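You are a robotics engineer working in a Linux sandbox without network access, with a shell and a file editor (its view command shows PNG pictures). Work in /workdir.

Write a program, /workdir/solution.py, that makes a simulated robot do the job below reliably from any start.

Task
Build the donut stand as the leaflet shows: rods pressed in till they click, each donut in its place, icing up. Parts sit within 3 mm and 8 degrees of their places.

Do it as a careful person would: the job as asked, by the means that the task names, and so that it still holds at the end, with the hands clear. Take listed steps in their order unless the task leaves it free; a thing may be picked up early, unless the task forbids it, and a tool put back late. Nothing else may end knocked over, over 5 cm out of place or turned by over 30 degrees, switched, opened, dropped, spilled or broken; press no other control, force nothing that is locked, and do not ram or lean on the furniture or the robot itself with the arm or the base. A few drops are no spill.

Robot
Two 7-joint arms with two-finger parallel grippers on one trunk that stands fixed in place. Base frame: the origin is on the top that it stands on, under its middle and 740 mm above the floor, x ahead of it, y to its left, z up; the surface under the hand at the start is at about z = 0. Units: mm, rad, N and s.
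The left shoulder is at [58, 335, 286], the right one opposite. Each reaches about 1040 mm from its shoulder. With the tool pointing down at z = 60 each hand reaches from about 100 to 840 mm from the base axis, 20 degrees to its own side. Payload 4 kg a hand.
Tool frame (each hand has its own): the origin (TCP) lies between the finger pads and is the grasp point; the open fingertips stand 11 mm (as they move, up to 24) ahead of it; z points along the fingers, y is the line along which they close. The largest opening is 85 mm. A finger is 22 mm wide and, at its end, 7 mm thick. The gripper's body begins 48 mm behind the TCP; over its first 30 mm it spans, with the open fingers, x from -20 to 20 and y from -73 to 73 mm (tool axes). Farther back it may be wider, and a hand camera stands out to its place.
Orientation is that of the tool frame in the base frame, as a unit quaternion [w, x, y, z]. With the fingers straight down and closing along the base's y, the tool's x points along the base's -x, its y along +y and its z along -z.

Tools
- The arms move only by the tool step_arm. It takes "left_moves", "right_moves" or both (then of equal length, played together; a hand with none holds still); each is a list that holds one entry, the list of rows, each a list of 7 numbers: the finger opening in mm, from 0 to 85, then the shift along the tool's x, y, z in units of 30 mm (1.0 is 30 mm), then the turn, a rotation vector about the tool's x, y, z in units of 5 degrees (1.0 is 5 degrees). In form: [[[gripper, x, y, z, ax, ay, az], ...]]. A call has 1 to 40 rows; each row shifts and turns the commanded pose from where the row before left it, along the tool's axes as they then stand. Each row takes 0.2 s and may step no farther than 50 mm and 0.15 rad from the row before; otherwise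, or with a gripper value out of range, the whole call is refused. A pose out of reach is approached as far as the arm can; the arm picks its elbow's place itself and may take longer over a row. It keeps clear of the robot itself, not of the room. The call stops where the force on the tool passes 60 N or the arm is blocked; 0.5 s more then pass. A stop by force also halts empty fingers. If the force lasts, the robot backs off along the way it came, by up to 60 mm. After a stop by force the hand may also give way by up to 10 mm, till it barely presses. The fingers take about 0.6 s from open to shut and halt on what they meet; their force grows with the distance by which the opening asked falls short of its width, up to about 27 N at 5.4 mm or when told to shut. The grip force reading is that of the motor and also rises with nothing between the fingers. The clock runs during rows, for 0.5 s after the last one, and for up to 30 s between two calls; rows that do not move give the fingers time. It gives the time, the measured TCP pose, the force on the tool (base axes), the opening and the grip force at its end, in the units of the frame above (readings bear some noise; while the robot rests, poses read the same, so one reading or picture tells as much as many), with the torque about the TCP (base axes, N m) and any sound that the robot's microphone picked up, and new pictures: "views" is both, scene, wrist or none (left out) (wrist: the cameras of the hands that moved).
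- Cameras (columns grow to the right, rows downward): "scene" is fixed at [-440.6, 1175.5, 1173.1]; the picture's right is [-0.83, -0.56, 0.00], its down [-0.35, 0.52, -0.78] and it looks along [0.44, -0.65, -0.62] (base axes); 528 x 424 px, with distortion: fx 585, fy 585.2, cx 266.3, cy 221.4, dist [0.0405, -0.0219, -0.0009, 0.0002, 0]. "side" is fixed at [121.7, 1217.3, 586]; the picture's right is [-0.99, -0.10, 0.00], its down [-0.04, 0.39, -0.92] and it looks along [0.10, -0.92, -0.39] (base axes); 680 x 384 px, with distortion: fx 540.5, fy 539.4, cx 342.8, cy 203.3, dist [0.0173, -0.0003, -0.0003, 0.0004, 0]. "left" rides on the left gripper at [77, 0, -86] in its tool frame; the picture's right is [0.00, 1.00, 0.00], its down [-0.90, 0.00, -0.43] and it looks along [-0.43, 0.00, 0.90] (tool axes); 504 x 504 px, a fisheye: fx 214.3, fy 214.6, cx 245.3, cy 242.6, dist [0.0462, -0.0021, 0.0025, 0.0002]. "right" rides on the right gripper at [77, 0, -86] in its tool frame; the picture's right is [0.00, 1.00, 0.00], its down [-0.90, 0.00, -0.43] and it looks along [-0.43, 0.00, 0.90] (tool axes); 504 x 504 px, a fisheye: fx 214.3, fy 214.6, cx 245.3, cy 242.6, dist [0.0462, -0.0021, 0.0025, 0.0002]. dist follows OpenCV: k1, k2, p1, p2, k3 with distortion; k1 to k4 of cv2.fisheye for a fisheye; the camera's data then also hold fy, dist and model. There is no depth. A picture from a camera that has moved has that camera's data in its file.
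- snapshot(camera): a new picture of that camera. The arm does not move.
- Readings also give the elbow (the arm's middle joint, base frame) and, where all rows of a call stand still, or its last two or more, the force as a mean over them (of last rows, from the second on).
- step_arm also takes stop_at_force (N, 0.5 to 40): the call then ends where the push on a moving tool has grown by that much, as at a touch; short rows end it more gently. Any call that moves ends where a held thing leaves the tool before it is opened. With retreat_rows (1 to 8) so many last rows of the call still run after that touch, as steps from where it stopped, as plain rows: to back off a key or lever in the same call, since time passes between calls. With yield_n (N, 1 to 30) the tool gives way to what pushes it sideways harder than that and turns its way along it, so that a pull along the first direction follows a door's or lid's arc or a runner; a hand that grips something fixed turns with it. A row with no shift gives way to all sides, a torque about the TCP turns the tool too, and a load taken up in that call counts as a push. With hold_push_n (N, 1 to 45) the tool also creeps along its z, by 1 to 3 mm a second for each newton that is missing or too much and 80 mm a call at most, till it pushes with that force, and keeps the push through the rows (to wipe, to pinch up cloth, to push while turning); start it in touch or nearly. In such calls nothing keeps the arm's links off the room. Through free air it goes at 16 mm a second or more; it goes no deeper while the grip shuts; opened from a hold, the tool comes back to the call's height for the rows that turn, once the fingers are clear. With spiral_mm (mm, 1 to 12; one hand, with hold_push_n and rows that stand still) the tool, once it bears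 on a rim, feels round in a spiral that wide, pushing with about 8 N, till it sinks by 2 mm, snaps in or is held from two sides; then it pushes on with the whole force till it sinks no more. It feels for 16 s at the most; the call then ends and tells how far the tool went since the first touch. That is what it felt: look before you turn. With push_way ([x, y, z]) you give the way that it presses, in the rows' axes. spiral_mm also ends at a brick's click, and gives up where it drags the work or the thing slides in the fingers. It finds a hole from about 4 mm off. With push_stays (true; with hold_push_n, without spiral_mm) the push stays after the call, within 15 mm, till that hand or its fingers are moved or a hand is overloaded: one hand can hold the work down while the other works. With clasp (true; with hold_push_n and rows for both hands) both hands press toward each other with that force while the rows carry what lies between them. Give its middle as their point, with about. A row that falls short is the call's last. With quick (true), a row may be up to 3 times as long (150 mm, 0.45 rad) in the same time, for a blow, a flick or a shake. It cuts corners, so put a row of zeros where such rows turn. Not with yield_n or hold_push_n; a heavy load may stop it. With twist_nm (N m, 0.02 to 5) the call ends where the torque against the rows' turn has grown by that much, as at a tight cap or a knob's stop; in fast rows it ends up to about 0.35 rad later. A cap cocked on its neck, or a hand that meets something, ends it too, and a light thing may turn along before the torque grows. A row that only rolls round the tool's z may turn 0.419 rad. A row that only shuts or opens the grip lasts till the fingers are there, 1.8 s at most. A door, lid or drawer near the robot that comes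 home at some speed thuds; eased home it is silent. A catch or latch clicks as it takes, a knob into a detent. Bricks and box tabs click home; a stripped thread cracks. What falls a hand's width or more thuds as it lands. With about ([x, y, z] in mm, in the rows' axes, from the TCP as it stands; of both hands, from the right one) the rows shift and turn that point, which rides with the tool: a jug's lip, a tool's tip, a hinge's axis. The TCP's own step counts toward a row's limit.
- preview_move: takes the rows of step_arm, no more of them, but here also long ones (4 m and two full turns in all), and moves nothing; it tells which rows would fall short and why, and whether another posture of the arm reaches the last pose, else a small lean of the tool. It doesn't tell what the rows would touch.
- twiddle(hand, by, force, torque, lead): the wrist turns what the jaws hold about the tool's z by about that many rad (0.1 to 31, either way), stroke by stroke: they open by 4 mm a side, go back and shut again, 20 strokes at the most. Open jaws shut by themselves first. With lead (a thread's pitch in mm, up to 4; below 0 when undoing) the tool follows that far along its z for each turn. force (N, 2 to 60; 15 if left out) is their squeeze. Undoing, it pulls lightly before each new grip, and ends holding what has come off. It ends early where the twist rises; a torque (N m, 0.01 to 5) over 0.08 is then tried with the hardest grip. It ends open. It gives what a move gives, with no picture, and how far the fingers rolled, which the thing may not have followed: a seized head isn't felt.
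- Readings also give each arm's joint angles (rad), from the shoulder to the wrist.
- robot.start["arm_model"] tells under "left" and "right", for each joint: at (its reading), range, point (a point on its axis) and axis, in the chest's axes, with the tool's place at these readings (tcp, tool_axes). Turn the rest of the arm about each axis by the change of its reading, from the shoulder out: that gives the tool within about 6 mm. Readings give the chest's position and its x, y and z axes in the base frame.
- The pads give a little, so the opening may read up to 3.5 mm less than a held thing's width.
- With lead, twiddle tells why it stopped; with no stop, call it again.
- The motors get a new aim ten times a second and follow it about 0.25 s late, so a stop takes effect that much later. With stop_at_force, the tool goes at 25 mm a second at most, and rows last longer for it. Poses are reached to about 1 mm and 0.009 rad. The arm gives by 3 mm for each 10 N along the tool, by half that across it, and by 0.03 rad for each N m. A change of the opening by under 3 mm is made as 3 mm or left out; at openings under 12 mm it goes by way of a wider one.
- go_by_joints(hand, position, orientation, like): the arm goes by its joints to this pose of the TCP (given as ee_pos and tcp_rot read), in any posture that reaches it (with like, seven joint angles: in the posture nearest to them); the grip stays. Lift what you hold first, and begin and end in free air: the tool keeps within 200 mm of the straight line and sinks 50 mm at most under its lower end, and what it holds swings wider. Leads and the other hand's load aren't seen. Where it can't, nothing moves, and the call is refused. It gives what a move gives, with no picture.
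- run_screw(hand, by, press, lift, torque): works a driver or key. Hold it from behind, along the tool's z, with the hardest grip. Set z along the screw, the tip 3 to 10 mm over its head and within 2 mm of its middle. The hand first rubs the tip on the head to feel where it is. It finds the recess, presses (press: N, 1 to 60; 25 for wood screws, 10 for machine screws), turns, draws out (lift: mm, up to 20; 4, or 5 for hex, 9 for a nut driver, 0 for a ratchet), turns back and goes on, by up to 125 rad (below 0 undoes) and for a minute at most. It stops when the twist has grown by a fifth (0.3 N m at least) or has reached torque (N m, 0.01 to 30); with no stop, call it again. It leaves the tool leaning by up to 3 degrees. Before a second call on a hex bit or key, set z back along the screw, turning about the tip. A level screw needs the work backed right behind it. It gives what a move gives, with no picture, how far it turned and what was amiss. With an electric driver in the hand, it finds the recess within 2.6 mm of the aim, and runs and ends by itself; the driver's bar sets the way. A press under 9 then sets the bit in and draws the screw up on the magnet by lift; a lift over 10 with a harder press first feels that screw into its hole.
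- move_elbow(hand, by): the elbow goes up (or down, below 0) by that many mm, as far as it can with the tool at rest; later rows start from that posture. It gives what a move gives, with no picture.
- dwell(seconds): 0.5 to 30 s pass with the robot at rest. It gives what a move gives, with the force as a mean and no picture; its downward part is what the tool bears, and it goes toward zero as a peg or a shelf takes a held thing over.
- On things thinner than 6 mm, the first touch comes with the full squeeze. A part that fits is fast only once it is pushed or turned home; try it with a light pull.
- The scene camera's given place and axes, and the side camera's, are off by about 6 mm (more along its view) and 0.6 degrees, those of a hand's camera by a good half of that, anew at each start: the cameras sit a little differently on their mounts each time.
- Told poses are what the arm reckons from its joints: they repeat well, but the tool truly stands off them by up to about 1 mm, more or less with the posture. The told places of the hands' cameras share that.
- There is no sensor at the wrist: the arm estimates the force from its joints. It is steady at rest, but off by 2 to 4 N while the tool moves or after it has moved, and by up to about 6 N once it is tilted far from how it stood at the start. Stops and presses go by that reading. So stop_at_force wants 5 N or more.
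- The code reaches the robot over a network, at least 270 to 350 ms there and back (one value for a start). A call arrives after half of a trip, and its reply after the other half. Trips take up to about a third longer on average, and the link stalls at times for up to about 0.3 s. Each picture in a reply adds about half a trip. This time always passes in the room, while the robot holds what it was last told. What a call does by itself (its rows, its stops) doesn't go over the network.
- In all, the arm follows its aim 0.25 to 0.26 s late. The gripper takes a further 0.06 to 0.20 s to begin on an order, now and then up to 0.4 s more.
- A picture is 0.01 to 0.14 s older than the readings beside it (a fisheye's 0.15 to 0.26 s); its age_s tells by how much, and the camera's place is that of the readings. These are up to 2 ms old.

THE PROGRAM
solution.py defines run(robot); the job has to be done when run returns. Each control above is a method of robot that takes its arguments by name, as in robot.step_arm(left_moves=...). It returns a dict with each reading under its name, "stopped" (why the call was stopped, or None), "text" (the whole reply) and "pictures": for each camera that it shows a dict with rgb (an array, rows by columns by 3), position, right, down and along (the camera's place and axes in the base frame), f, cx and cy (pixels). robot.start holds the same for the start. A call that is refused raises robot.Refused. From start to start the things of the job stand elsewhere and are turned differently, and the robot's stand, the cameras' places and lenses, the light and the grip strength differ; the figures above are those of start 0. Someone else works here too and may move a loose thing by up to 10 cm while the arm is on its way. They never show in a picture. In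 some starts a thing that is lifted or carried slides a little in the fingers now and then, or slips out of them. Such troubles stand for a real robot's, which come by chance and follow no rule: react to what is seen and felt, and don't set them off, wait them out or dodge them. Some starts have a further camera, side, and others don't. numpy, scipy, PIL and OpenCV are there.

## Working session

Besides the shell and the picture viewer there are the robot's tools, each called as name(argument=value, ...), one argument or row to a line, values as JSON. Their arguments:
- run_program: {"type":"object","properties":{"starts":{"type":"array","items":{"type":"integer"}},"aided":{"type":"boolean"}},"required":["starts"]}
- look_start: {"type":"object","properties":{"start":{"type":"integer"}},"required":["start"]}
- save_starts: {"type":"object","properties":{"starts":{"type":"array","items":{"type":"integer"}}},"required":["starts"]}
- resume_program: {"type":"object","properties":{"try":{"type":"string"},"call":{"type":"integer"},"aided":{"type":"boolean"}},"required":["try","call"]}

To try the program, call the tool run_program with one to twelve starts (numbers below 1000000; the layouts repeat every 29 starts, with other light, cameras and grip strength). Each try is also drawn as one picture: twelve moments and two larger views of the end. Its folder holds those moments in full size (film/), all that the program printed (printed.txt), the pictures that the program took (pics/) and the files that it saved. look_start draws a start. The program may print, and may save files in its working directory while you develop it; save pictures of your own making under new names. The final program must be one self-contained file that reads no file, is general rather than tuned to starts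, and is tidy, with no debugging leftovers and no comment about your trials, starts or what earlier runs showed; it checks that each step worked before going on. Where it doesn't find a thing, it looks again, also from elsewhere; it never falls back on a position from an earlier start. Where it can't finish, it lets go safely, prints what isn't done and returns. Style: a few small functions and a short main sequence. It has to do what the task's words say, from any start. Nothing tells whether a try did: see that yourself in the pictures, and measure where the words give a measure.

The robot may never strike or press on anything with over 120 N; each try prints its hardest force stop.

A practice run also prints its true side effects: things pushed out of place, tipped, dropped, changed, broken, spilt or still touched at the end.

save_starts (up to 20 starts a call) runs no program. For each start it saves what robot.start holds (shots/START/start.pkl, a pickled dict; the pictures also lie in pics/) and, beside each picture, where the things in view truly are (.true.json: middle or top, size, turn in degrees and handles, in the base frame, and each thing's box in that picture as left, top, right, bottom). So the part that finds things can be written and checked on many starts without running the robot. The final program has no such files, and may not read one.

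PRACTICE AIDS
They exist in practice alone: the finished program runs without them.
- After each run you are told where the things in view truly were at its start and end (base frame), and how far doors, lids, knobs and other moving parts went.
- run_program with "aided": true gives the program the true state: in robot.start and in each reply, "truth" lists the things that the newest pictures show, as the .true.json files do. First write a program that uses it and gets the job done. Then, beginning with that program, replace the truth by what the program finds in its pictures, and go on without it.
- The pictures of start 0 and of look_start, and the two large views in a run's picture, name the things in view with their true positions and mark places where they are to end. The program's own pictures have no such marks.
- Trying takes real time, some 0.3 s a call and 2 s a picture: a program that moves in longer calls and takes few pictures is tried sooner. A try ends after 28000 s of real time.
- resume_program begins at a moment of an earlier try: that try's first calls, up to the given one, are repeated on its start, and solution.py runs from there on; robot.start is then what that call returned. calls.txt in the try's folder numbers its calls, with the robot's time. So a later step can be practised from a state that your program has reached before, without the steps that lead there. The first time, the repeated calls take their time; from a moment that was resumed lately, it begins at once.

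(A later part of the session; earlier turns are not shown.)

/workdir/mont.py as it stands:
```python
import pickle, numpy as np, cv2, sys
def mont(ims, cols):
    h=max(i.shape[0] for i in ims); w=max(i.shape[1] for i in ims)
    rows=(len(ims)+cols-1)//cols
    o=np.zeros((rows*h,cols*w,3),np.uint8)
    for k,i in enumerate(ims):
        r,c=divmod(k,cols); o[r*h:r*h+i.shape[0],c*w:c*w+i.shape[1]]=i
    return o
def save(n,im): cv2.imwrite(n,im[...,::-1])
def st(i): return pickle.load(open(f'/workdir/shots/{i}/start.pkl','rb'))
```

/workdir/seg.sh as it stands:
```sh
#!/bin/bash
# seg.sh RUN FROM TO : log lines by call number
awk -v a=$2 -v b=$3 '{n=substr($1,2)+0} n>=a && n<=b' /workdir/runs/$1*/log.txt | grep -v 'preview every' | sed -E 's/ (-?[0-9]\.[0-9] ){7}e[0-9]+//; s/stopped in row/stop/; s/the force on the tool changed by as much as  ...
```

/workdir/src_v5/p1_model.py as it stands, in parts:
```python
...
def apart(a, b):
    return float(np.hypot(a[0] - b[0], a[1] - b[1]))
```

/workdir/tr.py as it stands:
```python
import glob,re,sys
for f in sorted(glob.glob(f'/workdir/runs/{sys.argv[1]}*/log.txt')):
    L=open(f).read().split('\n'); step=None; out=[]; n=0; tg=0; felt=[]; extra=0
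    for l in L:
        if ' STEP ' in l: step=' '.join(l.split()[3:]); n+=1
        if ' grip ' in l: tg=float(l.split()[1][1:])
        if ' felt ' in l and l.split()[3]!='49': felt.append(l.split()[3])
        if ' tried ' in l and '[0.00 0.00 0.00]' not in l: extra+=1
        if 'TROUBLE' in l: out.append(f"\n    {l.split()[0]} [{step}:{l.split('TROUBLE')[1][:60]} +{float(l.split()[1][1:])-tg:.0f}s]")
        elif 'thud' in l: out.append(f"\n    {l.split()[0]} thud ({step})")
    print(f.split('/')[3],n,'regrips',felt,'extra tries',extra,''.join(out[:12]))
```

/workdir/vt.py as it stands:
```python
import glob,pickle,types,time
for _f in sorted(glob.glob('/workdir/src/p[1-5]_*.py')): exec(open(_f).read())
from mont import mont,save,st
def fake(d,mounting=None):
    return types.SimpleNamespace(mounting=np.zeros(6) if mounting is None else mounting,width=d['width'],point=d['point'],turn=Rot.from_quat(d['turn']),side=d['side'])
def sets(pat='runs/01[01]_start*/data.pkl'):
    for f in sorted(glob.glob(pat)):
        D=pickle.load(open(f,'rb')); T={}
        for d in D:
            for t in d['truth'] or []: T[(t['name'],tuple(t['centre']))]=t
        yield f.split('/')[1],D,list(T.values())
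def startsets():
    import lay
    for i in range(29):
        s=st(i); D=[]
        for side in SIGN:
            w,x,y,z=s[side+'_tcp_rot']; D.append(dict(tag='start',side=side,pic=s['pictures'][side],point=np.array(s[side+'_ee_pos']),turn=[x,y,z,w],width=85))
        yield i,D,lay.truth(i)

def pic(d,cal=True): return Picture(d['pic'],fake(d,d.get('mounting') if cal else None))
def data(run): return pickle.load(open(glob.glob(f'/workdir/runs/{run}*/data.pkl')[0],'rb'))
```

run_program(
  starts=[8,12,20,21,22,23,24,25,26,27],
  aided=true,
)

```text
start 8: the program ran to its end; ended at 1029 s after 451 calls; force stops 0; side effects: none; picture: runs/038_start8/film.png
truly, at the start (base frame, mm): marble base middle [318.0, 101.0, 12.0], turned -89.0 degrees; oak disc middle [265.0, -162.0, 26.0], turned -77.0 degrees; strawberry ring donut middle [309.0, 467.0, 18.0], turned -127.0 degrees; vanilla ring donut middle [388.0, 470.0, 18.0], turned -80.0 degrees; chocolate ring donut middle [230.0, 465.0, 18.0], turned -33.0 degrees; horseshoe finial middle [198.0, -183.0, 52.0], turned -77.0 degrees; oak disc middle [283.0, -235.0, 26.0], turned -77.0 degrees; chocolate ring donut middle [232.0, 386.0, 18.0], turned 155.0 degrees; strawberry ring donut middle [311.0, 388.0, 18.0], turned -158.0 degrees; vanilla ring donut middle [390.0, 391.0, 18.0], turned -111.0 degrees; strawberry ring donut middle [314.0, 309.0, 18.0], turned -64.0 degrees; trophy finial middle [214.0, -251.0, 51.0], turned -77.0 degrees; oak disc middle [300.0, -308.0, 26.0], turned -77.0 degrees; vanilla ring donut middle [393.0, 312.0, 18.0], turned 124.0 degrees; chocolate ring donut middle [235.0, 307.0, 18.0], turned 171.0 degrees; rose finial middle [231.0, -320.0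, 51.0], turned -77.0 degrees
truly, at the end (base frame, mm): marble base middle [312.0, 101.0, 12.0], turned -87.0 degrees; oak disc middle [390.0, 184.0, 21.0], turned 54.0 degrees; strawberry ring donut middle [309.0, 467.0, 18.0], turned -127.0 degrees; vanilla ring donut middle [388.0, 470.0, 18.0], turned -80.0 degrees; chocolate ring donut middle [230.0, 465.0, 18.0], turned -33.0 degrees; horseshoe finial middle [198.0, -183.0, 52.0], turned -77.0 degrees; oak disc middle [324.0, 198.0, 30.0], turned -104.0 degrees; chocolate ring donut middle [232.0, 386.0, 18.0], turned 155.0 degrees; strawberry ring donut middle [311.0, 388.0, 18.0], turned -158.0 degrees; vanilla ring donut middle [390.0, 391.0, 18.0], turned -111.0 degrees; strawberry ring donut middle [314.0, 309.0, 18.0], turned -64.0 degrees; trophy finial middle [214.0, -251.0, 51.0], turned -77.0 degrees; oak disc middle [328.0, 102.0, 30.0], turned -83.0 degrees; vanilla ring donut middle [393.0, 312.0, 18.0], turned 124.0 degrees; chocolate ring donut middle [235.0, 307.0, 18.0], turned 171.0 degrees; rose finial middle [231.0, -320.0, 51.0], turned -77.0 degrees
The disc (left): it is not where it should be.
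The disc (right): it is not to be seen, or no hand has room at it.
The disc (right): the fingers met something.
The disc (right): it is not to be seen, or no hand has room at it.
The disc (right): it is not to be seen, or no hand has room at it.
The disc (right): the fingers met something.
The disc (right): it is not to be seen, or no hand has room at it.
The disc (right): it is not where it should be.
The disc (right): it is not to be seen, or no hand has room at it.
Stopped: the disc could not be built in. Not done: disc (right), strawberry (left), chocolate (middle), vanilla (right), vanilla (left), strawberry (middle), chocolate (right), chocolate (left), vanilla (middle), strawberry (middle), rose (right), horseshoe (left), trophy (middle), sign (slot)

start 12: the program ran to its end; ended at 1618 s after 793 calls; force stops 0; side effects: none; picture: runs/038_start12/film.png
truly, at the start (base frame, mm): marble base middle [173.0, 93.0, 12.0], turned -86.0 degrees; oak disc middle [319.0, -179.0, 26.0], turned -110.0 degrees; strawberry ring donut middle [316.0, 472.0, 18.0], turned -127.0 degrees; vanilla ring donut middle [395.0, 474.0, 18.0], turned -80.0 degrees; chocolate ring donut middle [237.0, 469.0, 18.0], turned -33.0 degrees; horseshoe finial middle [252.0, -159.0, 52.0], turned -110.0 degrees; oak disc middle [293.0, -249.0, 26.0], turned -110.0 degrees; chocolate ring donut middle [239.0, 390.0, 18.0], turned 155.0 degrees; strawberry ring donut middle [318.0, 393.0, 18.0], turned -158.0 degrees; vanilla ring donut middle [397.0, 395.0, 18.0], turned -111.0 degrees; strawberry ring donut middle [320.0, 314.0, 18.0], turned -64.0 degrees; trophy finial middle [227.0, -225.0, 51.0], turned -110.0 degrees; oak disc middle [267.0,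 -320.0, 26.0], turned -110.0 degrees; vanilla ring donut middle [399.0, 316.0, 18.0], turned 124.0 degrees; chocolate ring donut middle [241.0, 312.0, 18.0], turned 171.0 degrees; rose finial middle [203.0, -291.0, 51.0], turned -110.0 degrees
truly, at the end (base frame, mm): marble base middle [173.0, 93.0, 12.0], turned -86.0 degrees; oak disc middle [190.0, 94.0, 29.0], turned -150.0 degrees; strawberry ring donut middle [189.0, 95.0, 126.0], turned -72.0 degrees; vanilla ring donut middle [189.0, 95.0, 100.0], turned 35.0 degrees; chocolate ring donut middle [183.0, 189.0, 100.0], turned -22.0 degrees; horseshoe finial middle [182.0, 189.0, 153.0], turned -86.0 degrees; oak disc middle [197.0, 0.0, 30.0], turned -134.0 degrees; chocolate ring donut middle [197.0, 1.0, 74.0], turned -53.0 degrees; strawberry ring donut middle [190.0, 95.0, 74.0], turned 119.0 degrees; vanilla ring donut middle [182.0, 189.0, 74.0], turned 22.0 degrees; strawberry ring donut middle [183.0, 190.0, 48.0], turned -31.0 degrees; trophy finial middle [189.0, 95.0, 178.0], turned -86.0 degrees; oak disc middle [182.0, 190.0, 30.0], turned -150.0 degrees; vanilla ring donut middle [197.0, 0.0, 48.0], turned -103.0 degrees; chocolate ring donut middle [190.0, 94.0, 48.0], turned -136.0 degrees; rose finial middle [196.0, 0.0, 126.0], turned -86.0 degrees
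The disc (middle): it slipped out of the fingers.
The donut stand is built.

start 20: the program ran to its end; ended at 1623 s after 834 calls; force stops 0; side effects: none; picture: runs/038_start20/film.png
truly, at the start (base frame, mm): marble base middle [324.0, -117.0, 12.0], turned -81.0 degrees; oak disc middle [342.0, -360.0, 26.0], turned -88.0 degrees; strawberry ring donut middle [308.0, 271.0, 18.0], turned -128.0 degrees; vanilla ring donut middle [387.0, 272.0, 18.0], turned -81.0 degrees; chocolate ring donut middle [229.0, 271.0, 18.0], turned -34.0 degrees; horseshoe finial middle [272.0, -367.0, 52.0], turned -88.0 degrees; oak disc middle [345.0, -435.0, 26.0], turned -88.0 degrees; chocolate ring donut middle [230.0, 192.0, 18.0], turned 154.0 degrees; strawberry ring donut middle [309.0, 192.0, 18.0], turned -159.0 degrees; vanilla ring donut middle [388.0, 193.0, 18.0], turned -112.0 degrees; strawberry ring donut middle [310.0, 113.0, 18.0], turned -65.0 degrees; trophy finial middle [275.0, -437.0, 51.0], turned -88.0 degrees; oak disc middle [347.0, -510.0, 26.0], turned -88.0 degrees; vanilla ring donut middle [389.0, 114.0, 18.0], turned 123.0 degrees; chocolate ring donut middle [231.0, 113.0, 18.0], turned 170.0 degrees; rose finial middle [277.0, -508.0, 51.0], turned -88.0 degrees
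truly, at the end (base frame, mm): marble base middle [324.0, -117.0, 12.0], turned -81.0 degrees; oak disc middle [325.0, -20.0, 30.0], turned -27.0 degrees; strawberry ring donut middle [339.0, -113.0, 126.0], turned -8.0 degrees; vanilla ring donut middle [341.0, -116.0, 100.0], turned 55.0 degrees; chocolate ring donut middle [323.0, -20.0, 100.0], turned 163.0 degrees; horseshoe finial middle [324.0, -21.0, 153.0], turned -81.0 degrees; oak disc middle [340.0, -115.0, 29.0], turned -31.0 degrees; chocolate ring donut middle [354.0, -207.0, 74.0], turned 71.0 degrees; strawberry ring donut middle [339.0, -113.0, 74.0], turned 121.0 degrees; vanilla ring donut middle [323.0, -21.0, 74.0], turned -171.0 degrees; strawberry ring donut middle [326.0, -19.0, 48.0], turned -109.0 degrees; trophy finial middle [339.0, -114.0, 178.0], turned -81.0 degrees; oak disc middle [355.0, -208.0, 30.0], turned -168.0 degrees; vanilla ring donut middle [354.0, -208.0, 48.0], turned -97.0 degrees; chocolate ring donut middle [340.0, -115.0, 48.0], turned -110.0 degrees; rose finial middle [355.0, -208.0, 126.0], turned -81.0 degrees
The vanilla (right): the fingers met something.
The strawberry (middle): it slipped out of the fingers.
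The donut stand is built.

start 21: the program ran to its end; ended at 1413 s after 738 calls; force stops 0; side effects: none; picture: runs/038_start21/film.png
truly, at the start (base frame, mm): marble base middle [290.0, 42.0, 12.0], turned -89.0 degrees; oak disc middle [327.0, -200.0, 26.0], turned -109.0 degrees; strawberry ring donut middle [292.0, 424.0, 18.0], turned -131.0 degrees; vanilla ring donut middle [371.0, 421.0, 18.0], turned -84.0 degrees; chocolate ring donut middle [213.0, 428.0, 18.0], turned -37.0 degrees; horseshoe finial middle [259.0, -182.0, 52.0], turned -109.0 degrees; oak disc middle [303.0, -271.0, 26.0], turned -109.0 degrees; chocolate ring donut middle [210.0, 349.0, 18.0], turned 151.0 degrees; strawberry ring donut middle [289.0, 346.0, 18.0], turned -162.0 degrees; vanilla ring donut middle [368.0, 342.0, 18.0], turned -115.0 degrees; strawberry ring donut middle [286.0, 267.0, 18.0], turned -68.0 degrees; trophy finial middle [237.0, -249.0, 51.0], turned -109.0 degrees; oak disc middle [279.0, -342.0, 26.0], turned -109.0 degrees; vanilla ring donut middle [365.0, 263.0, 18.0], turned 120.0 degrees; chocolate ring donut middle [207.0, 270.0, 18.0], turned 167.0 degrees; rose finial middle [214.0, -315.0, 51.0], turned -109.0 degrees
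truly, at the end (base frame, mm): marble base middle [275.0, 40.0, 12.0], turned -83.0 degrees; oak disc middle [303.0, -52.0, 30.0], turned -114.0 degrees; strawberry ring donut middle [290.0, 44.0, 126.0], turned 105.0 degrees; vanilla ring donut middle [291.0, 42.0, 100.0], turned -167.0 degrees; chocolate ring donut middle [279.0, 136.0, 100.0], turned 1.0 degrees; horseshoe finial middle [279.0, 136.0, 153.0], turned -83.0 degrees; oak disc middle [292.0, 42.0, 29.0], turned 11.0 degrees; chocolate ring donut middle [301.0, -51.0, 74.0], turned 49.0 degrees; strawberry ring donut middle [290.0, 41.0, 74.0], turned -164.0 degrees; vanilla ring donut middle [279.0, 137.0, 74.0], turned 122.0 degrees; strawberry ring donut middle [277.0, 136.0, 48.0], turned -53.0 degrees; trophy finial middle [291.0, 42.0, 178.0], turned -84.0 degrees; oak disc middle [279.0, 137.0, 30.0], turned 30.0 degrees; vanilla ring donut middle [303.0, -53.0, 48.0], turned 177.0 degrees; chocolate ring donut middle [293.0, 41.0, 48.0], turned -174.0 degrees; rose finial middle [303.0, -52.0, 126.0], turned -83.0 degrees
The donut stand is built.

start 22: the program ran to its end; ended at 1834 s after 894 calls; force stops 0; side effects: none; picture: runs/038_start22/film.png
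truly, at the start (base frame, mm): marble base middle [245.0, 35.0, 12.0], turned -20.0 degrees; oak disc middle [311.0, -171.0, 26.0], turned -107.0 degrees; strawberry ring donut middle [290.0, 404.0, 18.0], turned -134.0 degrees; vanilla ring donut middle [369.0, 397.0, 18.0], turned -87.0 degrees; chocolate ring donut middle [212.0, 410.0, 18.0], turned -40.0 degrees; horseshoe finial middle [242.0, -155.0, 52.0], turned -107.0 degrees; oak disc middle [289.0, -242.0, 26.0], turned -107.0 degrees; chocolate ring donut middle [205.0, 332.0, 18.0], turned 148.0 degrees; strawberry ring donut middle [284.0, 325.0, 18.0], turned -165.0 degrees; vanilla ring donut middle [362.0, 318.0, 18.0], turned -118.0 degrees; strawberry ring donut middle [277.0, 246.0, 18.0], turned -71.0 degrees; trophy finial middle [222.0, -222.0, 51.0], turned -107.0 degrees; oak disc middle [266.0, -314.0, 26.0], turned -107.0 degrees; vanilla ring donut middle [356.0, 240.0, 18.0], turned 117.0 degrees; chocolate ring donut middle [198.0, 253.0, 18.0], turned 164.0 degrees; rose finial middle [201.0, -289.0, 51.0], turned -107.0 degrees
truly, at the end (base frame, mm): marble base middle [245.0, 35.0, 12.0], turned -20.0 degrees; oak disc middle [340.0, 18.0, 30.0], turned -109.0 degrees; strawberry ring donut middle [251.0, 50.0, 126.0], turned -78.0 degrees; vanilla ring donut middle [251.0, 51.0, 100.0], turned -22.0 degrees; chocolate ring donut middle [160.0, 83.0, 100.0], turned -140.0 degrees; horseshoe finial middle [242.0, -155.0, 52.0], turned -107.0 degrees; oak disc middle [250.0, 50.0, 29.0], turned 176.0 degrees; chocolate ring donut middle [340.0, 18.0, 74.0], turned -130.0 degrees; strawberry ring donut middle [251.0, 50.0, 74.0], turned -87.0 degrees; vanilla ring donut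 middle [161.0, 82.0, 74.0], turned -179.0 degrees; strawberry ring donut middle [162.0, 84.0, 48.0], turned -13.0 degrees; trophy finial middle [221.0, -221.0, 51.0], turned -107.0 degrees; oak disc middle [161.0, 83.0, 30.0], turned -5.0 degrees; vanilla ring donut middle [341.0, 19.0, 48.0], turned -122.0 degrees; chocolate ring donut middle [250.0, 52.0, 48.0], turned -17.0 degrees; rose finial middle [444.0, 22.0, 8.0], turned -60.0 degrees
The vanilla (right): it is not where it should be.
The rose (right): it is not on its rod.
The rose (right): the fingers missed it.
The rose (right): the fingers missed it.
The rose (right): the fingers missed it.
The rose (right): the fingers missed it.
The rose (right): the fingers missed it.
The rose (right): the fingers missed it.
The rose (right): the fingers missed it.
Stopped: the rose could not be built in. Not done: rose (right), horseshoe (left), trophy (middle), sign (slot)

start 23: the program ran to its end; ended at 1877 s after 823 calls; force stops 0; side effects: none; picture: runs/038_start23/film.png
truly, at the start (base frame, mm): marble base middle [217.0, 80.0, 12.0], turned 36.0 degrees; oak disc middle [351.0, -174.0, 26.0], turned -103.0 degrees; strawberry ring donut middle [291.0, 455.0, 18.0], turned -136.0 degrees; vanilla ring donut middle [369.0, 445.0, 18.0], turned -89.0 degrees; chocolate ring donut middle [212.0, 464.0, 18.0], turned -42.0 degrees; horseshoe finial middle [282.0, -163.0, 52.0], turned -103.0 degrees; oak disc middle [335.0, -247.0, 26.0], turned -103.0 degrees; chocolate ring donut middle [202.0, 386.0, 18.0], turned 146.0 degrees; strawberry ring donut middle [281.0, 376.0, 18.0], turned -167.0 degrees; vanilla ring donut middle [359.0, 366.0, 18.0], turned -120.0 degrees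; strawberry ring donut middle [271.0, 298.0, 18.0], turned -73.0 degrees; trophy finial middle [266.0, -231.0, 51.0], turned -103.0 degrees; oak disc middle [318.0, -320.0, 26.0], turned -103.0 degrees; vanilla ring donut middle [349.0, 288.0, 18.0], turned 115.0 degrees; chocolate ring donut middle [193.0, 308.0, 18.0], turned 162.0 degrees; rose finial middle [251.0, -300.0, 51.0], turned -103.0 degrees
truly, at the end (base frame, mm): marble base middle [217.0, 80.0, 12.0], turned 36.0 degrees; oak disc middle [285.0, 149.0, 30.0], turned -109.0 degrees; strawberry ring donut middle [261.0, 440.0, 18.0], turned 140.0 degrees; vanilla ring donut middle [207.0, 91.0, 100.0], turned -33.0 degrees; chocolate ring donut middle [131.0, 38.0, 100.0], turned -64.0 degrees; horseshoe finial middle [282.0, -163.0, 52.0], turned -103.0 degrees; oak disc middle [208.0, 94.0, 30.0], turned 12.0 degrees; chocolate ring donut middle [287.0, 148.0, 74.0], turned 106.0 degrees; strawberry ring donut middle [207.0, 91.0, 74.0], turned -112.0 degrees; vanilla ring donut middle [130.0, 38.0, 74.0], turned -105.0 degrees; strawberry ring donut middle [132.0, 37.0, 48.0], turned -39.0 degrees; trophy finial middle [266.0, -231.0, 51.0], turned -103.0 degrees; oak disc middle [130.0, 37.0, 30.0], turned -147.0 degrees; vanilla ring donut middle [284.0, 148.0, 48.0], turned -150.0 degrees; chocolate ring donut middle [207.0, 91.0, 48.0], turned -144.0 degrees; rose finial middle [251.0, -300.0, 51.0], turned -103.0 degrees
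The vanilla (left): it slipped out of the fingers.
The strawberry (middle): it slipped out of the fingers.
The strawberry (middle): it is not to be seen, or no hand has room at it.
The strawberry (middle): it is not to be seen, or no hand has room at it.
The strawberry (middle): it is not to be seen, or no hand has room at it.
The strawberry (middle): it is not to be seen, or no hand has room at it.
The strawberry (middle): it is not to be seen, or no hand has room at it.
The strawberry (middle): it is not to be seen, or no hand has room at it.
The strawberry (middle): it is not to be seen, or no hand has room at it.
Stopped: the strawberry could not be built in. Not done: strawberry (middle), rose (right), horseshoe (left), trophy (middle), sign (slot)

start 24: the program ran to its end; ended at 1460 s after 795 calls; force stops 0; side effects: none; picture: runs/038_start24/film.png
truly, at the start (base frame, mm): marble base middle [224.0, 41.0, 12.0], turned -139.0 degrees; oak disc middle [311.0, -166.0, 26.0], turned -89.0 degrees; strawberry ring donut middle [296.0, 408.0, 18.0], turned -128.0 degrees; vanilla ring donut middle [375.0, 409.0, 18.0], turned -81.0 degrees; chocolate ring donut middle [217.0, 407.0, 18.0], turned -34.0 degrees; horseshoe finial middle [241.0, -172.0, 52.0], turned -89.0 degrees; oak disc middle [312.0, -241.0, 26.0], turned -89.0 degrees; chocolate ring donut middle [218.0, 328.0, 18.0], turned 154.0 degrees; strawberry ring donut middle [297.0, 329.0, 18.0], turned -159.0 degrees; vanilla ring donut middle [376.0, 330.0, 18.0], turned -112.0 degrees; strawberry ring donut middle [298.0, 250.0, 18.0], turned -65.0 degrees; trophy finial middle [242.0, -242.0, 51.0], turned -89.0 degrees; oak disc middle [312.0, -316.0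, 26.0], turned -89.0 degrees; vanilla ring donut middle [377.0, 251.0, 18.0], turned 123.0 degrees; chocolate ring donut middle [219.0, 249.0, 18.0], turned 170.0 degrees; rose finial middle [242.0, -312.0, 51.0], turned -89.0 degrees
truly, at the end (base frame, mm): marble base middle [224.0, 41.0, 12.0], turned -139.0 degrees; oak disc middle [235.0, 29.0, 29.0], turned -3.0 degrees; strawberry ring donut middle [235.0, 28.0, 126.0], turned -87.0 degrees; vanilla ring donut middle [236.0, 27.0, 100.0], turned -21.0 degrees; chocolate ring donut middle [307.0, 90.0, 100.0], turned 21.0 degrees; horseshoe finial middle [306.0, 92.0, 153.0], turned -139.0 degrees; oak disc middle [164.0, -34.0, 30.0], turned -70.0 degrees; chocolate ring donut middle [164.0, -35.0, 74.0], turned -166.0 degrees; strawberry ring donut middle [237.0, 29.0, 74.0], turned 22.0 degrees; vanilla ring donut middle [306.0, 90.0, 74.0], turned -91.0 degrees; strawberry ring donut middle [307.0, 92.0, 48.0], turned 135.0 degrees; trophy finial middle [235.0, 29.0, 178.0], turned -139.0 degrees; oak disc middle [307.0, 92.0, 30.0], turned 176.0 degrees; vanilla ring donut middle [164.0, -35.0, 48.0], turned -139.0 degrees; chocolate ring donut middle [236.0, 27.0, 48.0], turned -128.0 degrees; rose finial middle [163.0, -34.0, 126.0], turned -139.0 degrees
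The chocolate (left): it slipped out of the fingers.
The donut stand is built.

start 25: the program ran to its end; ended at 1450 s after 742 calls; force stops 0; side effects: none; picture: runs/038_start25/film.png
truly, at the start (base frame, mm): marble base middle [350.0, 35.0, 12.0], turned 104.0 degrees; oak disc middle [293.0, -193.0, 26.0], turned -89.0 degrees; strawberry ring donut middle [304.0, 415.0, 18.0], turned -130.0 degrees; vanilla ring donut middle [383.0, 415.0, 18.0], turned -83.0 degrees; chocolate ring donut middle [225.0, 416.0, 18.0], turned -36.0 degrees; horseshoe finial middle [223.0, -199.0, 52.0], turned -89.0 degrees; oak disc middle [294.0, -268.0, 26.0], turned -89.0 degrees; chocolate ring donut middle [224.0, 337.0, 18.0], turned 152.0 degrees; strawberry ring donut middle [303.0, 336.0, 18.0], turned -161.0 degrees; vanilla ring donut middle [382.0, 336.0, 18.0], turned -114.0 degrees; strawberry ring donut middle [303.0, 257.0, 18.0], turned -67.0 degrees; trophy finial middle [224.0, -269.0, 51.0], turned -89.0 degrees; oak disc middle [295.0, -343.0, 26.0], turned -89.0 degrees; vanilla ring donut middle [382.0, 257.0, 18.0], turned 121.0 degrees; chocolate ring donut middle [224.0, 258.0, 18.0], turned 168.0 degrees; rose finial middle [225.0, -339.0, 51.0], turned -89.0 degrees
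truly, at the end (base frame, mm): marble base middle [350.0, 35.0, 12.0], turned 103.0 degrees; oak disc middle [334.0, 32.0, 29.0], turned -3.0 degrees; strawberry ring donut middle [334.0, 31.0, 126.0], turned 92.0 degrees; vanilla ring donut middle [334.0, 31.0, 100.0], turned 163.0 degrees; chocolate ring donut middle [355.0, -63.0, 100.0], turned -15.0 degrees; horseshoe finial middle [357.0, -61.0, 153.0], turned 104.0 degrees; oak disc middle [312.0, 124.0, 30.0], turned 91.0 degrees; chocolate ring donut middle [334.0, 31.0, 48.0], turned -161.0 degrees; strawberry ring donut middle [356.0, -61.0, 48.0], turned -176.0 degrees; vanilla ring donut middle [310.0, 124.0, 48.0], turned -48.0 degrees; strawberry ring donut middle [334.0, 31.0, 74.0], turned 136.0 degrees; trophy finial middle [335.0, 31.0, 178.0], turned 104.0 degrees; oak disc middle [356.0, -62.0, 30.0], turned 177.0 degrees; vanilla ring donut middle [355.0, -61.0, 74.0], turned -113.0 degrees; chocolate ring donut middle [312.0, 123.0, 74.0], turned -10.0 degrees; rose finial middle [312.0, 124.0, 126.0], turned 103.0 degrees
The donut stand is built.

start 26: the program ran to its end; ended at 1733 s after 858 calls; force stops 0; side effects: none; picture: runs/038_start26/film.png
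truly, at the start (base frame, mm): marble base middle [252.0, 58.0, 12.0], turned 152.0 degrees; oak disc middle [356.0, -210.0, 26.0], turned -104.0 degrees; strawberry ring donut middle [320.0, 414.0, 18.0], turned -129.0 degrees; vanilla ring donut middle [399.0, 414.0, 18.0], turned -82.0 degrees; chocolate ring donut middle [241.0, 414.0, 18.0], turned -35.0 degrees; horseshoe finial middle [287.0, -197.0, 52.0], turned -104.0 degrees; oak disc middle [338.0, -282.0, 26.0], turned -104.0 degrees; chocolate ring donut middle [241.0, 335.0, 18.0], turned 153.0 degrees; strawberry ring donut middle [320.0, 335.0, 18.0], turned -160.0 degrees; vanilla ring donut middle [399.0, 335.0, 18.0], turned -113.0 degrees; strawberry ring donut middle [320.0, 256.0, 18.0], turned -66.0 degrees; trophy finial middle [270.0, -265.0, 51.0], turned -104.0 degrees; oak disc middle [319.0, -355.0, 26.0], turned -104.0 degrees; vanilla ring donut middle [399.0, 256.0, 18.0], turned 122.0 degrees; chocolate ring donut middle [241.0, 256.0, 18.0], turned 169.0 degrees; rose finial middle [253.0, -334.0, 51.0], turned -104.0 degrees
truly, at the end (base frame, mm): marble base middle [252.0, 58.0, 12.0], turned 152.0 degrees; oak disc middle [160.0, 88.0, 30.0], turned 80.0 degrees; strawberry ring donut middle [245.0, 43.0, 126.0], turned -100.0 degrees; vanilla ring donut middle [246.0, 46.0, 100.0], turned -112.0 degrees; chocolate ring donut middle [331.0, -2.0, 100.0], turned 16.0 degrees; horseshoe finial middle [287.0, -197.0, 52.0], turned -104.0 degrees; oak disc middle [244.0, 43.0, 29.0], turned -152.0 degrees; chocolate ring donut middle [159.0, 90.0, 74.0], turned 7.0 degrees; strawberry ring donut middle [245.0, 45.0, 74.0], turned 13.0 degrees; vanilla ring donut middle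 [329.0, -1.0, 74.0], turned 17.0 degrees; strawberry ring donut middle [329.0, -1.0, 48.0], turned -76.0 degrees; trophy finial middle [269.0, -265.0, 51.0], turned -104.0 degrees; oak disc middle [329.0, -1.0, 30.0], turned -172.0 degrees; vanilla ring donut middle [162.0, 89.0, 48.0], turned -45.0 degrees; chocolate ring donut middle [246.0, 45.0, 48.0], turned 24.0 degrees; rose finial middle [104.0, 149.0, 8.0], turned 14.0 degrees
The rose (right): the left hand did not get to [162.  88. 170.] (out of reach).
The rose (right): it is not on its rod.
The rose (right): the rack is not where it was.
The rose (right): the rack is not where it was.
The rose (right): the rack is not where it was.
The rose (right): the rack is not where it was.
The rose (right): the rack is not where it was.
The rose (right): the rack is not where it was.
Stopped: the rose could not be built in. Not done: rose (right), horseshoe (left), trophy (middle), sign (slot)

start 27: the program ran to its end; ended at 1446 s after 802 calls; force stops 0; side effects: none; picture: runs/038_start27/film.png
truly, at the start (base frame, mm): marble base middle [281.0, 32.0, 12.0], turned -19.0 degrees; oak disc middle [302.0, -189.0, 26.0], turned -86.0 degrees; strawberry ring donut middle [293.0, 407.0, 18.0], turned -135.0 degrees; vanilla ring donut middle [371.0, 399.0, 18.0], turned -88.0 degrees; chocolate ring donut middle [214.0, 414.0, 18.0], turned -41.0 degrees; horseshoe finial middle [233.0, -199.0, 52.0], turned -86.0 degrees; oak disc middle [307.0, -264.0, 26.0], turned -86.0 degrees; chocolate ring donut middle [206.0, 336.0, 18.0], turned 147.0 degrees; strawberry ring donut middle [285.0, 328.0, 18.0], turned -166.0 degrees; vanilla ring donut middle [364.0, 320.0, 18.0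], turned -119.0 degrees; strawberry ring donut middle [277.0, 249.0, 18.0], turned -72.0 degrees; trophy finial middle [237.0, -269.0, 51.0], turned -86.0 degrees; oak disc middle [312.0, -339.0, 26.0], turned -86.0 degrees; vanilla ring donut middle [356.0, 242.0, 18.0], turned 116.0 degrees; chocolate ring donut middle [199.0, 257.0, 18.0], turned 163.0 degrees; rose finial middle [242.0, -339.0, 51.0], turned -86.0 degrees
truly, at the end (base frame, mm): marble base middle [281.0, 32.0, 12.0], turned -19.0 degrees; oak disc middle [196.0, 79.0, 30.0], turned 18.0 degrees; strawberry ring donut middle [284.0, 47.0, 126.0], turned 145.0 degrees; vanilla ring donut middle [286.0, 47.0, 100.0], turned -45.0 degrees; chocolate ring donut middle [194.0, 78.0, 100.0], turned -140.0 degrees; horseshoe finial middle [196.0, 78.0, 153.0], turned -20.0 degrees; oak disc middle [286.0, 48.0, 29.0], turned -107.0 degrees; chocolate ring donut middle [286.0, 48.0, 48.0], turned 108.0 degrees; strawberry ring donut middle [195.0, 78.0, 48.0], turned 33.0 degrees; vanilla ring donut middle [374.0, 16.0, 48.0], turned -179.0 degrees; strawberry ring donut middle [287.0, 48.0, 74.0], turned -72.0 degrees; trophy finial middle [286.0, 47.0, 178.0], turned -19.0 degrees; oak disc middle [375.0, 16.0, 30.0], turned 113.0 degrees; vanilla ring donut middle [195.0, 80.0, 74.0], turned -47.0 degrees; chocolate ring donut middle [374.0, 16.0, 74.0], turned -155.0 degrees; rose finial middle [375.0, 15.0, 126.0], turned -20.0 degrees
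The disc (middle): it is not where it should be.
The sign (slot): the left hand did not get to [231.  -5. 131.] (out of reach).
The donut stand is built.
```

```bash
cd /workdir && python3 tr.py 038
```

```text
038_start12 19 regrips [] extra tries 0 
    #226 [4 disc middle: it slipped out of the fingers +3s]
038_start20 19 regrips [] extra tries 6 
    #368 [8 vanilla right: the fingers met something +62s]
    #632 [14 strawberry middle: it slipped out of the fingers +23s]
038_start21 19 regrips [] extra tries 0 
    #231 thud (4 disc middle)
038_start22 16 regrips ['47.50'] extra tries 13 
    #388 [8 vanilla right: it is not where it should be +71s]
    #731 [15 rose right: it is not on its rod +89s]
    #753 [15 rose right: the fingers missed it +2s]
    #776 [15 rose right: the fingers missed it +1s]
    #799 [15 rose right: the fingers missed it +2s]
    #822 [15 rose right: the fingers missed it +2s]
    #845 [15 rose right: the fingers missed it +2s]
    #868 [15 rose right: the fingers missed it +2s]
    #891 [15 rose right: the fingers missed it +2s]
038_start23 15 regrips ['47.50'] extra tries 0 
    #421 [9 vanilla left: it slipped out of the fingers +21s]
    #642 thud (14 strawberry middle)
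    #646 [14 strawberry middle: it slipped out of the fingers +10s]
    #671 [14 strawberry middle: it is not to be seen, or no hand has room at it +92s]
    #696 [14 strawberry middle: it is not to be seen, or no hand has room at it +175s]
    #721 [14 strawberry middle: it is not to be seen, or no hand has room at it +259s]
    #746 [14 strawberry middle: it is not to be seen, or no hand has room at it +342s]
    #771 [14 strawberry middle: it is not to be seen, or no hand has room at it +426s]
    #796 [14 strawberry middle: it is not to be seen, or no hand has room at it +506s]
    #821 [14 strawberry middle: it is not to be seen, or no hand has room at it +589s]
038_start24 19 regrips [] extra tries 3 
    #529 [12 chocolate left: it slipped out of the fingers +14s]
038_start25 19 regrips [] extra tries 0 
038_start26 16 regrips [] extra tries 23 
    #641 [15 rose right: the left hand did not get to [162.  88. 170.] (out of reach +16s]
    #760 [15 rose right: it is not on its rod +127s]
    #775 [15 rose right: the rack is not where it was +168s]
    #791 [15 rose right: the rack is not where it was +212s]
    #807 [15 rose right: the rack is not where it was +255s]
    #823 [15 rose right: the rack is not where it was +298s]
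    #839 [15 rose right: the rack is not where it was +340s]
    #855 [15 rose right: the rack is not where it was +382s]
038_start27 19 regrips [] extra tries 0 
    #214 [4 disc middle: it is not where it should be +44s]
    #751 [18 sign slot: the left hand did not get to [231.  -5. 131.] (out of reach +12s]
038_start8 6 regrips [] extra tries 7 
    #231 [3 disc left: it is not where it should be +66s]
    #304 [5 disc right: it is not to be seen, or no hand has room at it +32s]
    #323 [5 disc right: the fingers met something +78s]
    #349 [5 disc right: it is not to be seen, or no hand has room at it +162s]
    #366 [5 disc right: it is not to be seen, or no hand has room at it +217s]
    #393 [5 disc right: the fingers met something +290s]
    #403 [5 disc right: it is not to be seen, or no hand has room at it +320s]
    #423 [5 disc right: it is not where it should be +364s]
    #449 [5 disc right: it is not to be seen, or no hand has room at it +444s]
```

```bash
cd /workdir && grep -n "STEP 3" runs/038_start8/log.txt | head -1; ./seg.sh 038_start8 188 231 150 | grep -v "dwel\|picture" | tail -42; echo; ./seg.sh 038_start21 218 240 150 | grep -v "dwel"
```

```text
208:#172 t381 STEP 3 disc left
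#199 t430  . step r 337.5 194.2 160.2 F -1.8 -0.6 2.0 w 55.20 35.20 stop 13: force
#199 t430 tried [0.00 0.00 0.00] [-0.05 0.53 1.12] 109.50 [-1.80 -0.60 2.00]
#200 t431  . step r 337.5 193.8 164.3 F -4.0 -0.6 0.9 w 55.20 35.00 
#201 t432  . step r 337.5 193.9 164.4 F -3.7 -0.5 1.0 w 55.20 35.20 
#202 t435  . step r 337.3 194.0 160.2 F -0.8 0.4 2.3 w 55.20 35.20 stop 8: force
#202 t435 tried [0.00 0.00 0.00] [-0.11 0.20 1.12] 109.50 [-0.80 0.40 2.30]
#203 t436  . step r 337.4 194.1 164.4 F -0.7 1.5 1.4 w 55.20 35.50 
#204 t437  . step r 335.8 194.2 164.0 F -1.6 1.2 1.3 w 55.20 35.40 
#205 t439  . step r 336.0 194.6 160.2 F -2.4 -1.4 2.6 w 55.20 35.60 stop 8: force
#205 t439 tried [-1.30 0.00 0.00] [-1.55 0.14 1.12] 109.50 [-2.40 -1.40 2.60]
#206 t440  . step r 336.0 194.5 164.3 F -1.2 1.4 0.8 w 55.20 35.50 
#207 t441  . step r 338.4 192.4 164.0 F -2.0 1.7 1.7 w 55.20 35.10 
#208 t444  . step r 338.5 192.5 159.6 F -2.4 0.2 1.3 w 55.20 34.90 stop 8: force
#208 t444 tried [1.30 0.00 0.00] [1.72 -0.50 0.51] 109.50 [-2.40 0.20 1.30]
#209 t445  . step r 338.3 192.9 164.2 F -2.5 -0.1 2.3 w 55.20 34.80 
#210 t446  . step r 336.6 192.9 163.5 F -2.4 -0.8 2.2 w 55.20 34.60 
#211 t448  . step r 338.0 193.6 156.9 F 0.0 -0.1 4.6 w 54.30 31.50 
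#212 t449  . step r 338.1 192.8 155.9 F -0.8 1.0 1.7 w 54.00 30.10 stop 2: force
#212 t449 tried [0.00 -1.30 0.00] [1.18 -0.25 -3.18] 109.50 [-0.80 1.00 1.70]
#213 t450  . step r 337.2 192.4 160.4 F -1.5 0.4 1.7 w 54.00 29.90 
#214 t452  . step r 337.6 195.1 160.1 F -2.7 -0.2 2.3 w 54.00 29.70 
#215 t454  . step r 337.5 195.3 156.9 F -2.2 -0.9 6.6 w 54.00 30.10 
#216 t455  . step r 337.5 195.3 156.7 F -1.9 0.7 1.5 w 53.50 29.50 stop 1: force
#216 t455 tried [0.00 1.30 0.00] [-0.57 1.64 -2.38] 109.50 [-1.90 0.70 1.50]
#217 t456  . step r 337.5 195.2 161.0 F -1.5 -0.6 -0.1 w 53.50 29.30 
#218 t457  . step r 335.7 192.7 161.0 F -1.4 0.2 1.1 w 53.50 29.90 
#219 t459  . step r 334.9 192.9 155.7 F -1.3 -1.1 4.9 w 53.50 29.50 
#220 t460  . step r 335.1 193.0 155.6 F -1.2 0.3 2.9 w 53.50 34.10 stop 1: force
#220 t460 tried [-1.30 -1.30 0.00] [-1.53 -1.54 -3.48] 109.50 [-1.20 0.30 2.90]
#221 t461  . step r 333.9 193.3 160.0 F -1.2 0.5 0.0 w 53.50 36.50 
#222 t462  . step r 336.8 195.7 158.9 F -1.2 0.2 0.6 w 53.50 36.00 
#223 t464  . step r 337.1 195.8 156.8 F -1.6 -0.5 5.9 w 53.50 35.80 
#224 t465  . step r 337.4 195.7 156.6 F -1.2 -0.1 3.3 w 53.50 36.20 stop 1: force
#224 t465 tried [-1.30 1.30 0.00] [-0.67 1.88 -2.52] 109.50 [-1.20 -0.10 3.30]
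#225 t466  . step r 336.9 195.7 160.2 F -2.2 0.8 1.2 w 53.50 36.10 
#226 t467  . step r 337.7 191.1 161.4 F -2.4 -0.5 0.6 w 53.50 36.30 
#227 t470  . step r 337.0 192.4 155.4 F -1.8 -0.5 3.4 w 53.50 36.30 stop 7: force
#227 t470 tried [1.30 -1.30 0.00] [0.59 -1.20 -3.72] 109.50 [-1.80 -0.50 3.40]
#228 t472  . step r 337.1 192.4 155.4 F -1.8 -0.3 3.0 w 69.70 0.00 
#229 t473  . step r 336.7 192.3 170.4 F -2.5 1.2 1.6 w 69.70 0.10 
#230 t474  . step r 337.1 192.3 204.6 F -3.7 0.7 0.4 w 69.20 0.10 
#231 t474 TROUBLE it is not where it should be

#218 t487 grip 53.20 35.00 [0.08 -0.26 0.11]
#219 t488  . step r 305.2 -269.0 70.2 F 1.6 1.7 -2.0 w 53.20 34.30 
#220 t490  . step r 304.8 -268.7 124.4 F 2.3 2.4 -0.9 w 53.20 34.70 
#221 t492  . step r 305.2 -267.4 244.6 F 1.5 2.4 -0.6 w 53.20 34.50 
#221 t492 set 240 1.34
#222 t495  . go_b r 286.0 45.1 244.5 F -0.2 2.5 0.2 w 53.20 34.60 
#224 t497  . step r 286.6 44.7 199.0 F 0.5 2.0 0.2 w 53.20 34.30 
#225 t498  . step r 286.8 44.0 219.6 F 0.7 1.2 -0.7 w 53.20 34.80 
#226 t498 picture 30
#226 t498 base [0.32 -0.54 0.06 0.64] 0.90
#227 t500  . step r 286.5 43.9 219.8 F 0.9 1.3 -0.5 w 53.20 34.70 
#228 t501  . step r 286.9 43.9 197.1 F 0.0 3.3 -0.5 w 53.20 34.20 
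#229 t505  . step r 287.9 44.0 180.5 F 1.7 1.3 0.9 w 53.20 35.10 
#230 t508  . step r 288.0 44.2 137.1 F 0.4 0.6 -1.5 w 53.20 34.40 stop 5: force
#230 t508 tried [0.00 0.00 0.00] [-0.93 -0.57 -47.58] 132.00 [0.40 0.60 -1.50]
#231 t510  . step r 287.0 44.6 137.6 F -0.4 1.5 -1.1 w 69.20 0.20 heard: thud
#232 t511  . step r 287.4 44.2 152.6 F 0.7 1.5 -0.6 w 69.20 0.10 
#233 t513  . step r 287.1 44.8 199.8 F 0.4 2.0 -1.3 w 69.20 0.10 
#234 t513 picture 31
#234 t513 ring 0.66 [0.00 0.00 0.00] [0.29 -0.22 -2.33] 0.92
#235 t514  . step r 286.7 44.6 199.7 F 0.2 0.9 -1.3 w 69.20 0.10 
#236 t516  . step r 286.2 44.3 244.6 F 2.3 1.7 0.6 w 69.20 0.10 
#236 t516 STEP 5 disc right
#236 t516 take disc right -36 56 340 0.44
#237 t518  . step r 286.1 44.4 244.7 F 1.7 2.1 0.7 w 69.20 0.10 
#238 t532  . go_b r 331.3 -201.5 244.7 F 1.8 2.9 -0.2 w 69.20 0.00 
#240 t534  . step r 331.7 -201.4 123.9 F 1.6 2.8 1.2 w 69.20 0.10 
```

```bash
cd /workdir && ./seg.sh 038_start8 172 198 150 | grep -v "dwel\|picture" | tail -22; python3 - <<'E'
from vt import *
for r in ('038_start8','038_start21'):
    D=data(r); last=None
    for k,d in enumerate(D):
        b=[t for t in d['truth'] or [] if 'base' in t['name']]
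        if b and (last is None or apart(b[0]['centre'],last)>0.8): last=b[0]['centre']; print(r,k,d['n'],d['step'],last,b[0]['yaw'])
D=data('038_start8')
for k,d in enumerate(D):
    if 175<d['n']<235: print(k,d['n'],d['point'],[(t['centre'],t['tilt']) for t in d['truth'] if 'disc' in t['name'] and apart(t['centre'],d['point'])<60])
E
```

```text
#176 t397  . step r 266.2 -156.4 124.0 F -0.9 0.1 1.3 w 69.70 0.00 
#177 t398  . step r 266.4 -156.2 114.7 F -0.3 -0.5 0.2 w 69.70 0.20 
#178 t398 ring 0.89 [-1.50 -1.50 0.00] [-1.03 -0.74 0.12] 1.00
#179 t400  . step r 266.2 -156.2 114.5 F 0.1 -0.9 -0.4 w 69.70 0.00 
#180 t401  . step r 265.9 -157.1 98.8 F -1.5 0.3 -0.5 w 69.70 0.20 
#181 t402  . step r 265.3 -157.0 84.1 F -0.6 0.0 1.1 w 69.70 0.10 
#182 t404  . step r 265.5 -156.7 44.7 F -1.1 0.0 1.7 w 69.70 0.00 
#183 t404 ring 0.88 [0.00 0.00 0.00] [0.15 0.30 0.04] 0.98
#184 t406  . step r 265.5 -156.6 45.1 F -1.3 0.2 1.9 w 55.70 37.40 
#185 t408 grip 55.70 36.70 [0.13 0.07 0.67]
#186 t410  . step r 265.2 -157.2 69.3 F 0.5 0.5 -0.9 w 55.70 36.70 
#187 t411  . step r 265.4 -157.8 124.3 F 1.0 0.1 0.3 w 55.70 36.70 
#188 t412  . step r 266.2 -156.3 244.7 F -1.1 0.2 -1.1 w 55.70 36.30 
#188 t412 set 60 0.72
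#189 t412 REFUSED go_by_joints it found no way there; nothing moved
#190 t412  . preview right hand would fall short: row 8, 9, 10, 11, 12, 13, 14, 15, 16 (row 8: joint 6, 7 at its end (1 is at the shoulder); short by 
#192 t422  . step r 336.4 193.2 244.2 F -2.7 0.2 0.5 w 55.20 35.40 
#194 t423  . step r 337.2 192.9 199.1 F -1.1 -0.2 1.4 w 55.20 35.40 
#195 t424  . step r 336.3 194.3 194.7 F -0.6 0.1 1.8 w 55.20 35.00 
#196 t424 base [-6.93 1.02 2.19 -0.34] 0.40
#197 t426  . step r 336.3 194.1 194.9 F -0.8 0.1 1.7 w 55.20 35.30 
#198 t427  . step r 338.0 193.7 170.8 F -2.6 1.0 1.7 w 55.20 36.20 
038_start8 0 5 None [318.0, 101.0, 12.0] -89.0
038_start8 24 178 ('disc', 'left') [312.0, 101.0, 12.0] -87.0
038_start21 0 5 None [290.0, 42.0, 12.0] -89.0
038_start21 24 179 ('disc', 'left') [275.0, 40.0, 12.0] -83.0
24 178 [ 266.4 -156.2  114.7] [([265.0, -162.0, 26.0], 0)]
25 183 [ 265.5 -156.7   44.7] [([265.0, -162.0, 26.0], 0)]
26 196 [336.3 194.3 194.7] [([331.0, 197.0, 175.0], 0)]
27 231 [337.1 192.3 204.6] [([390.0, 184.0, 21.0], 144)]
```

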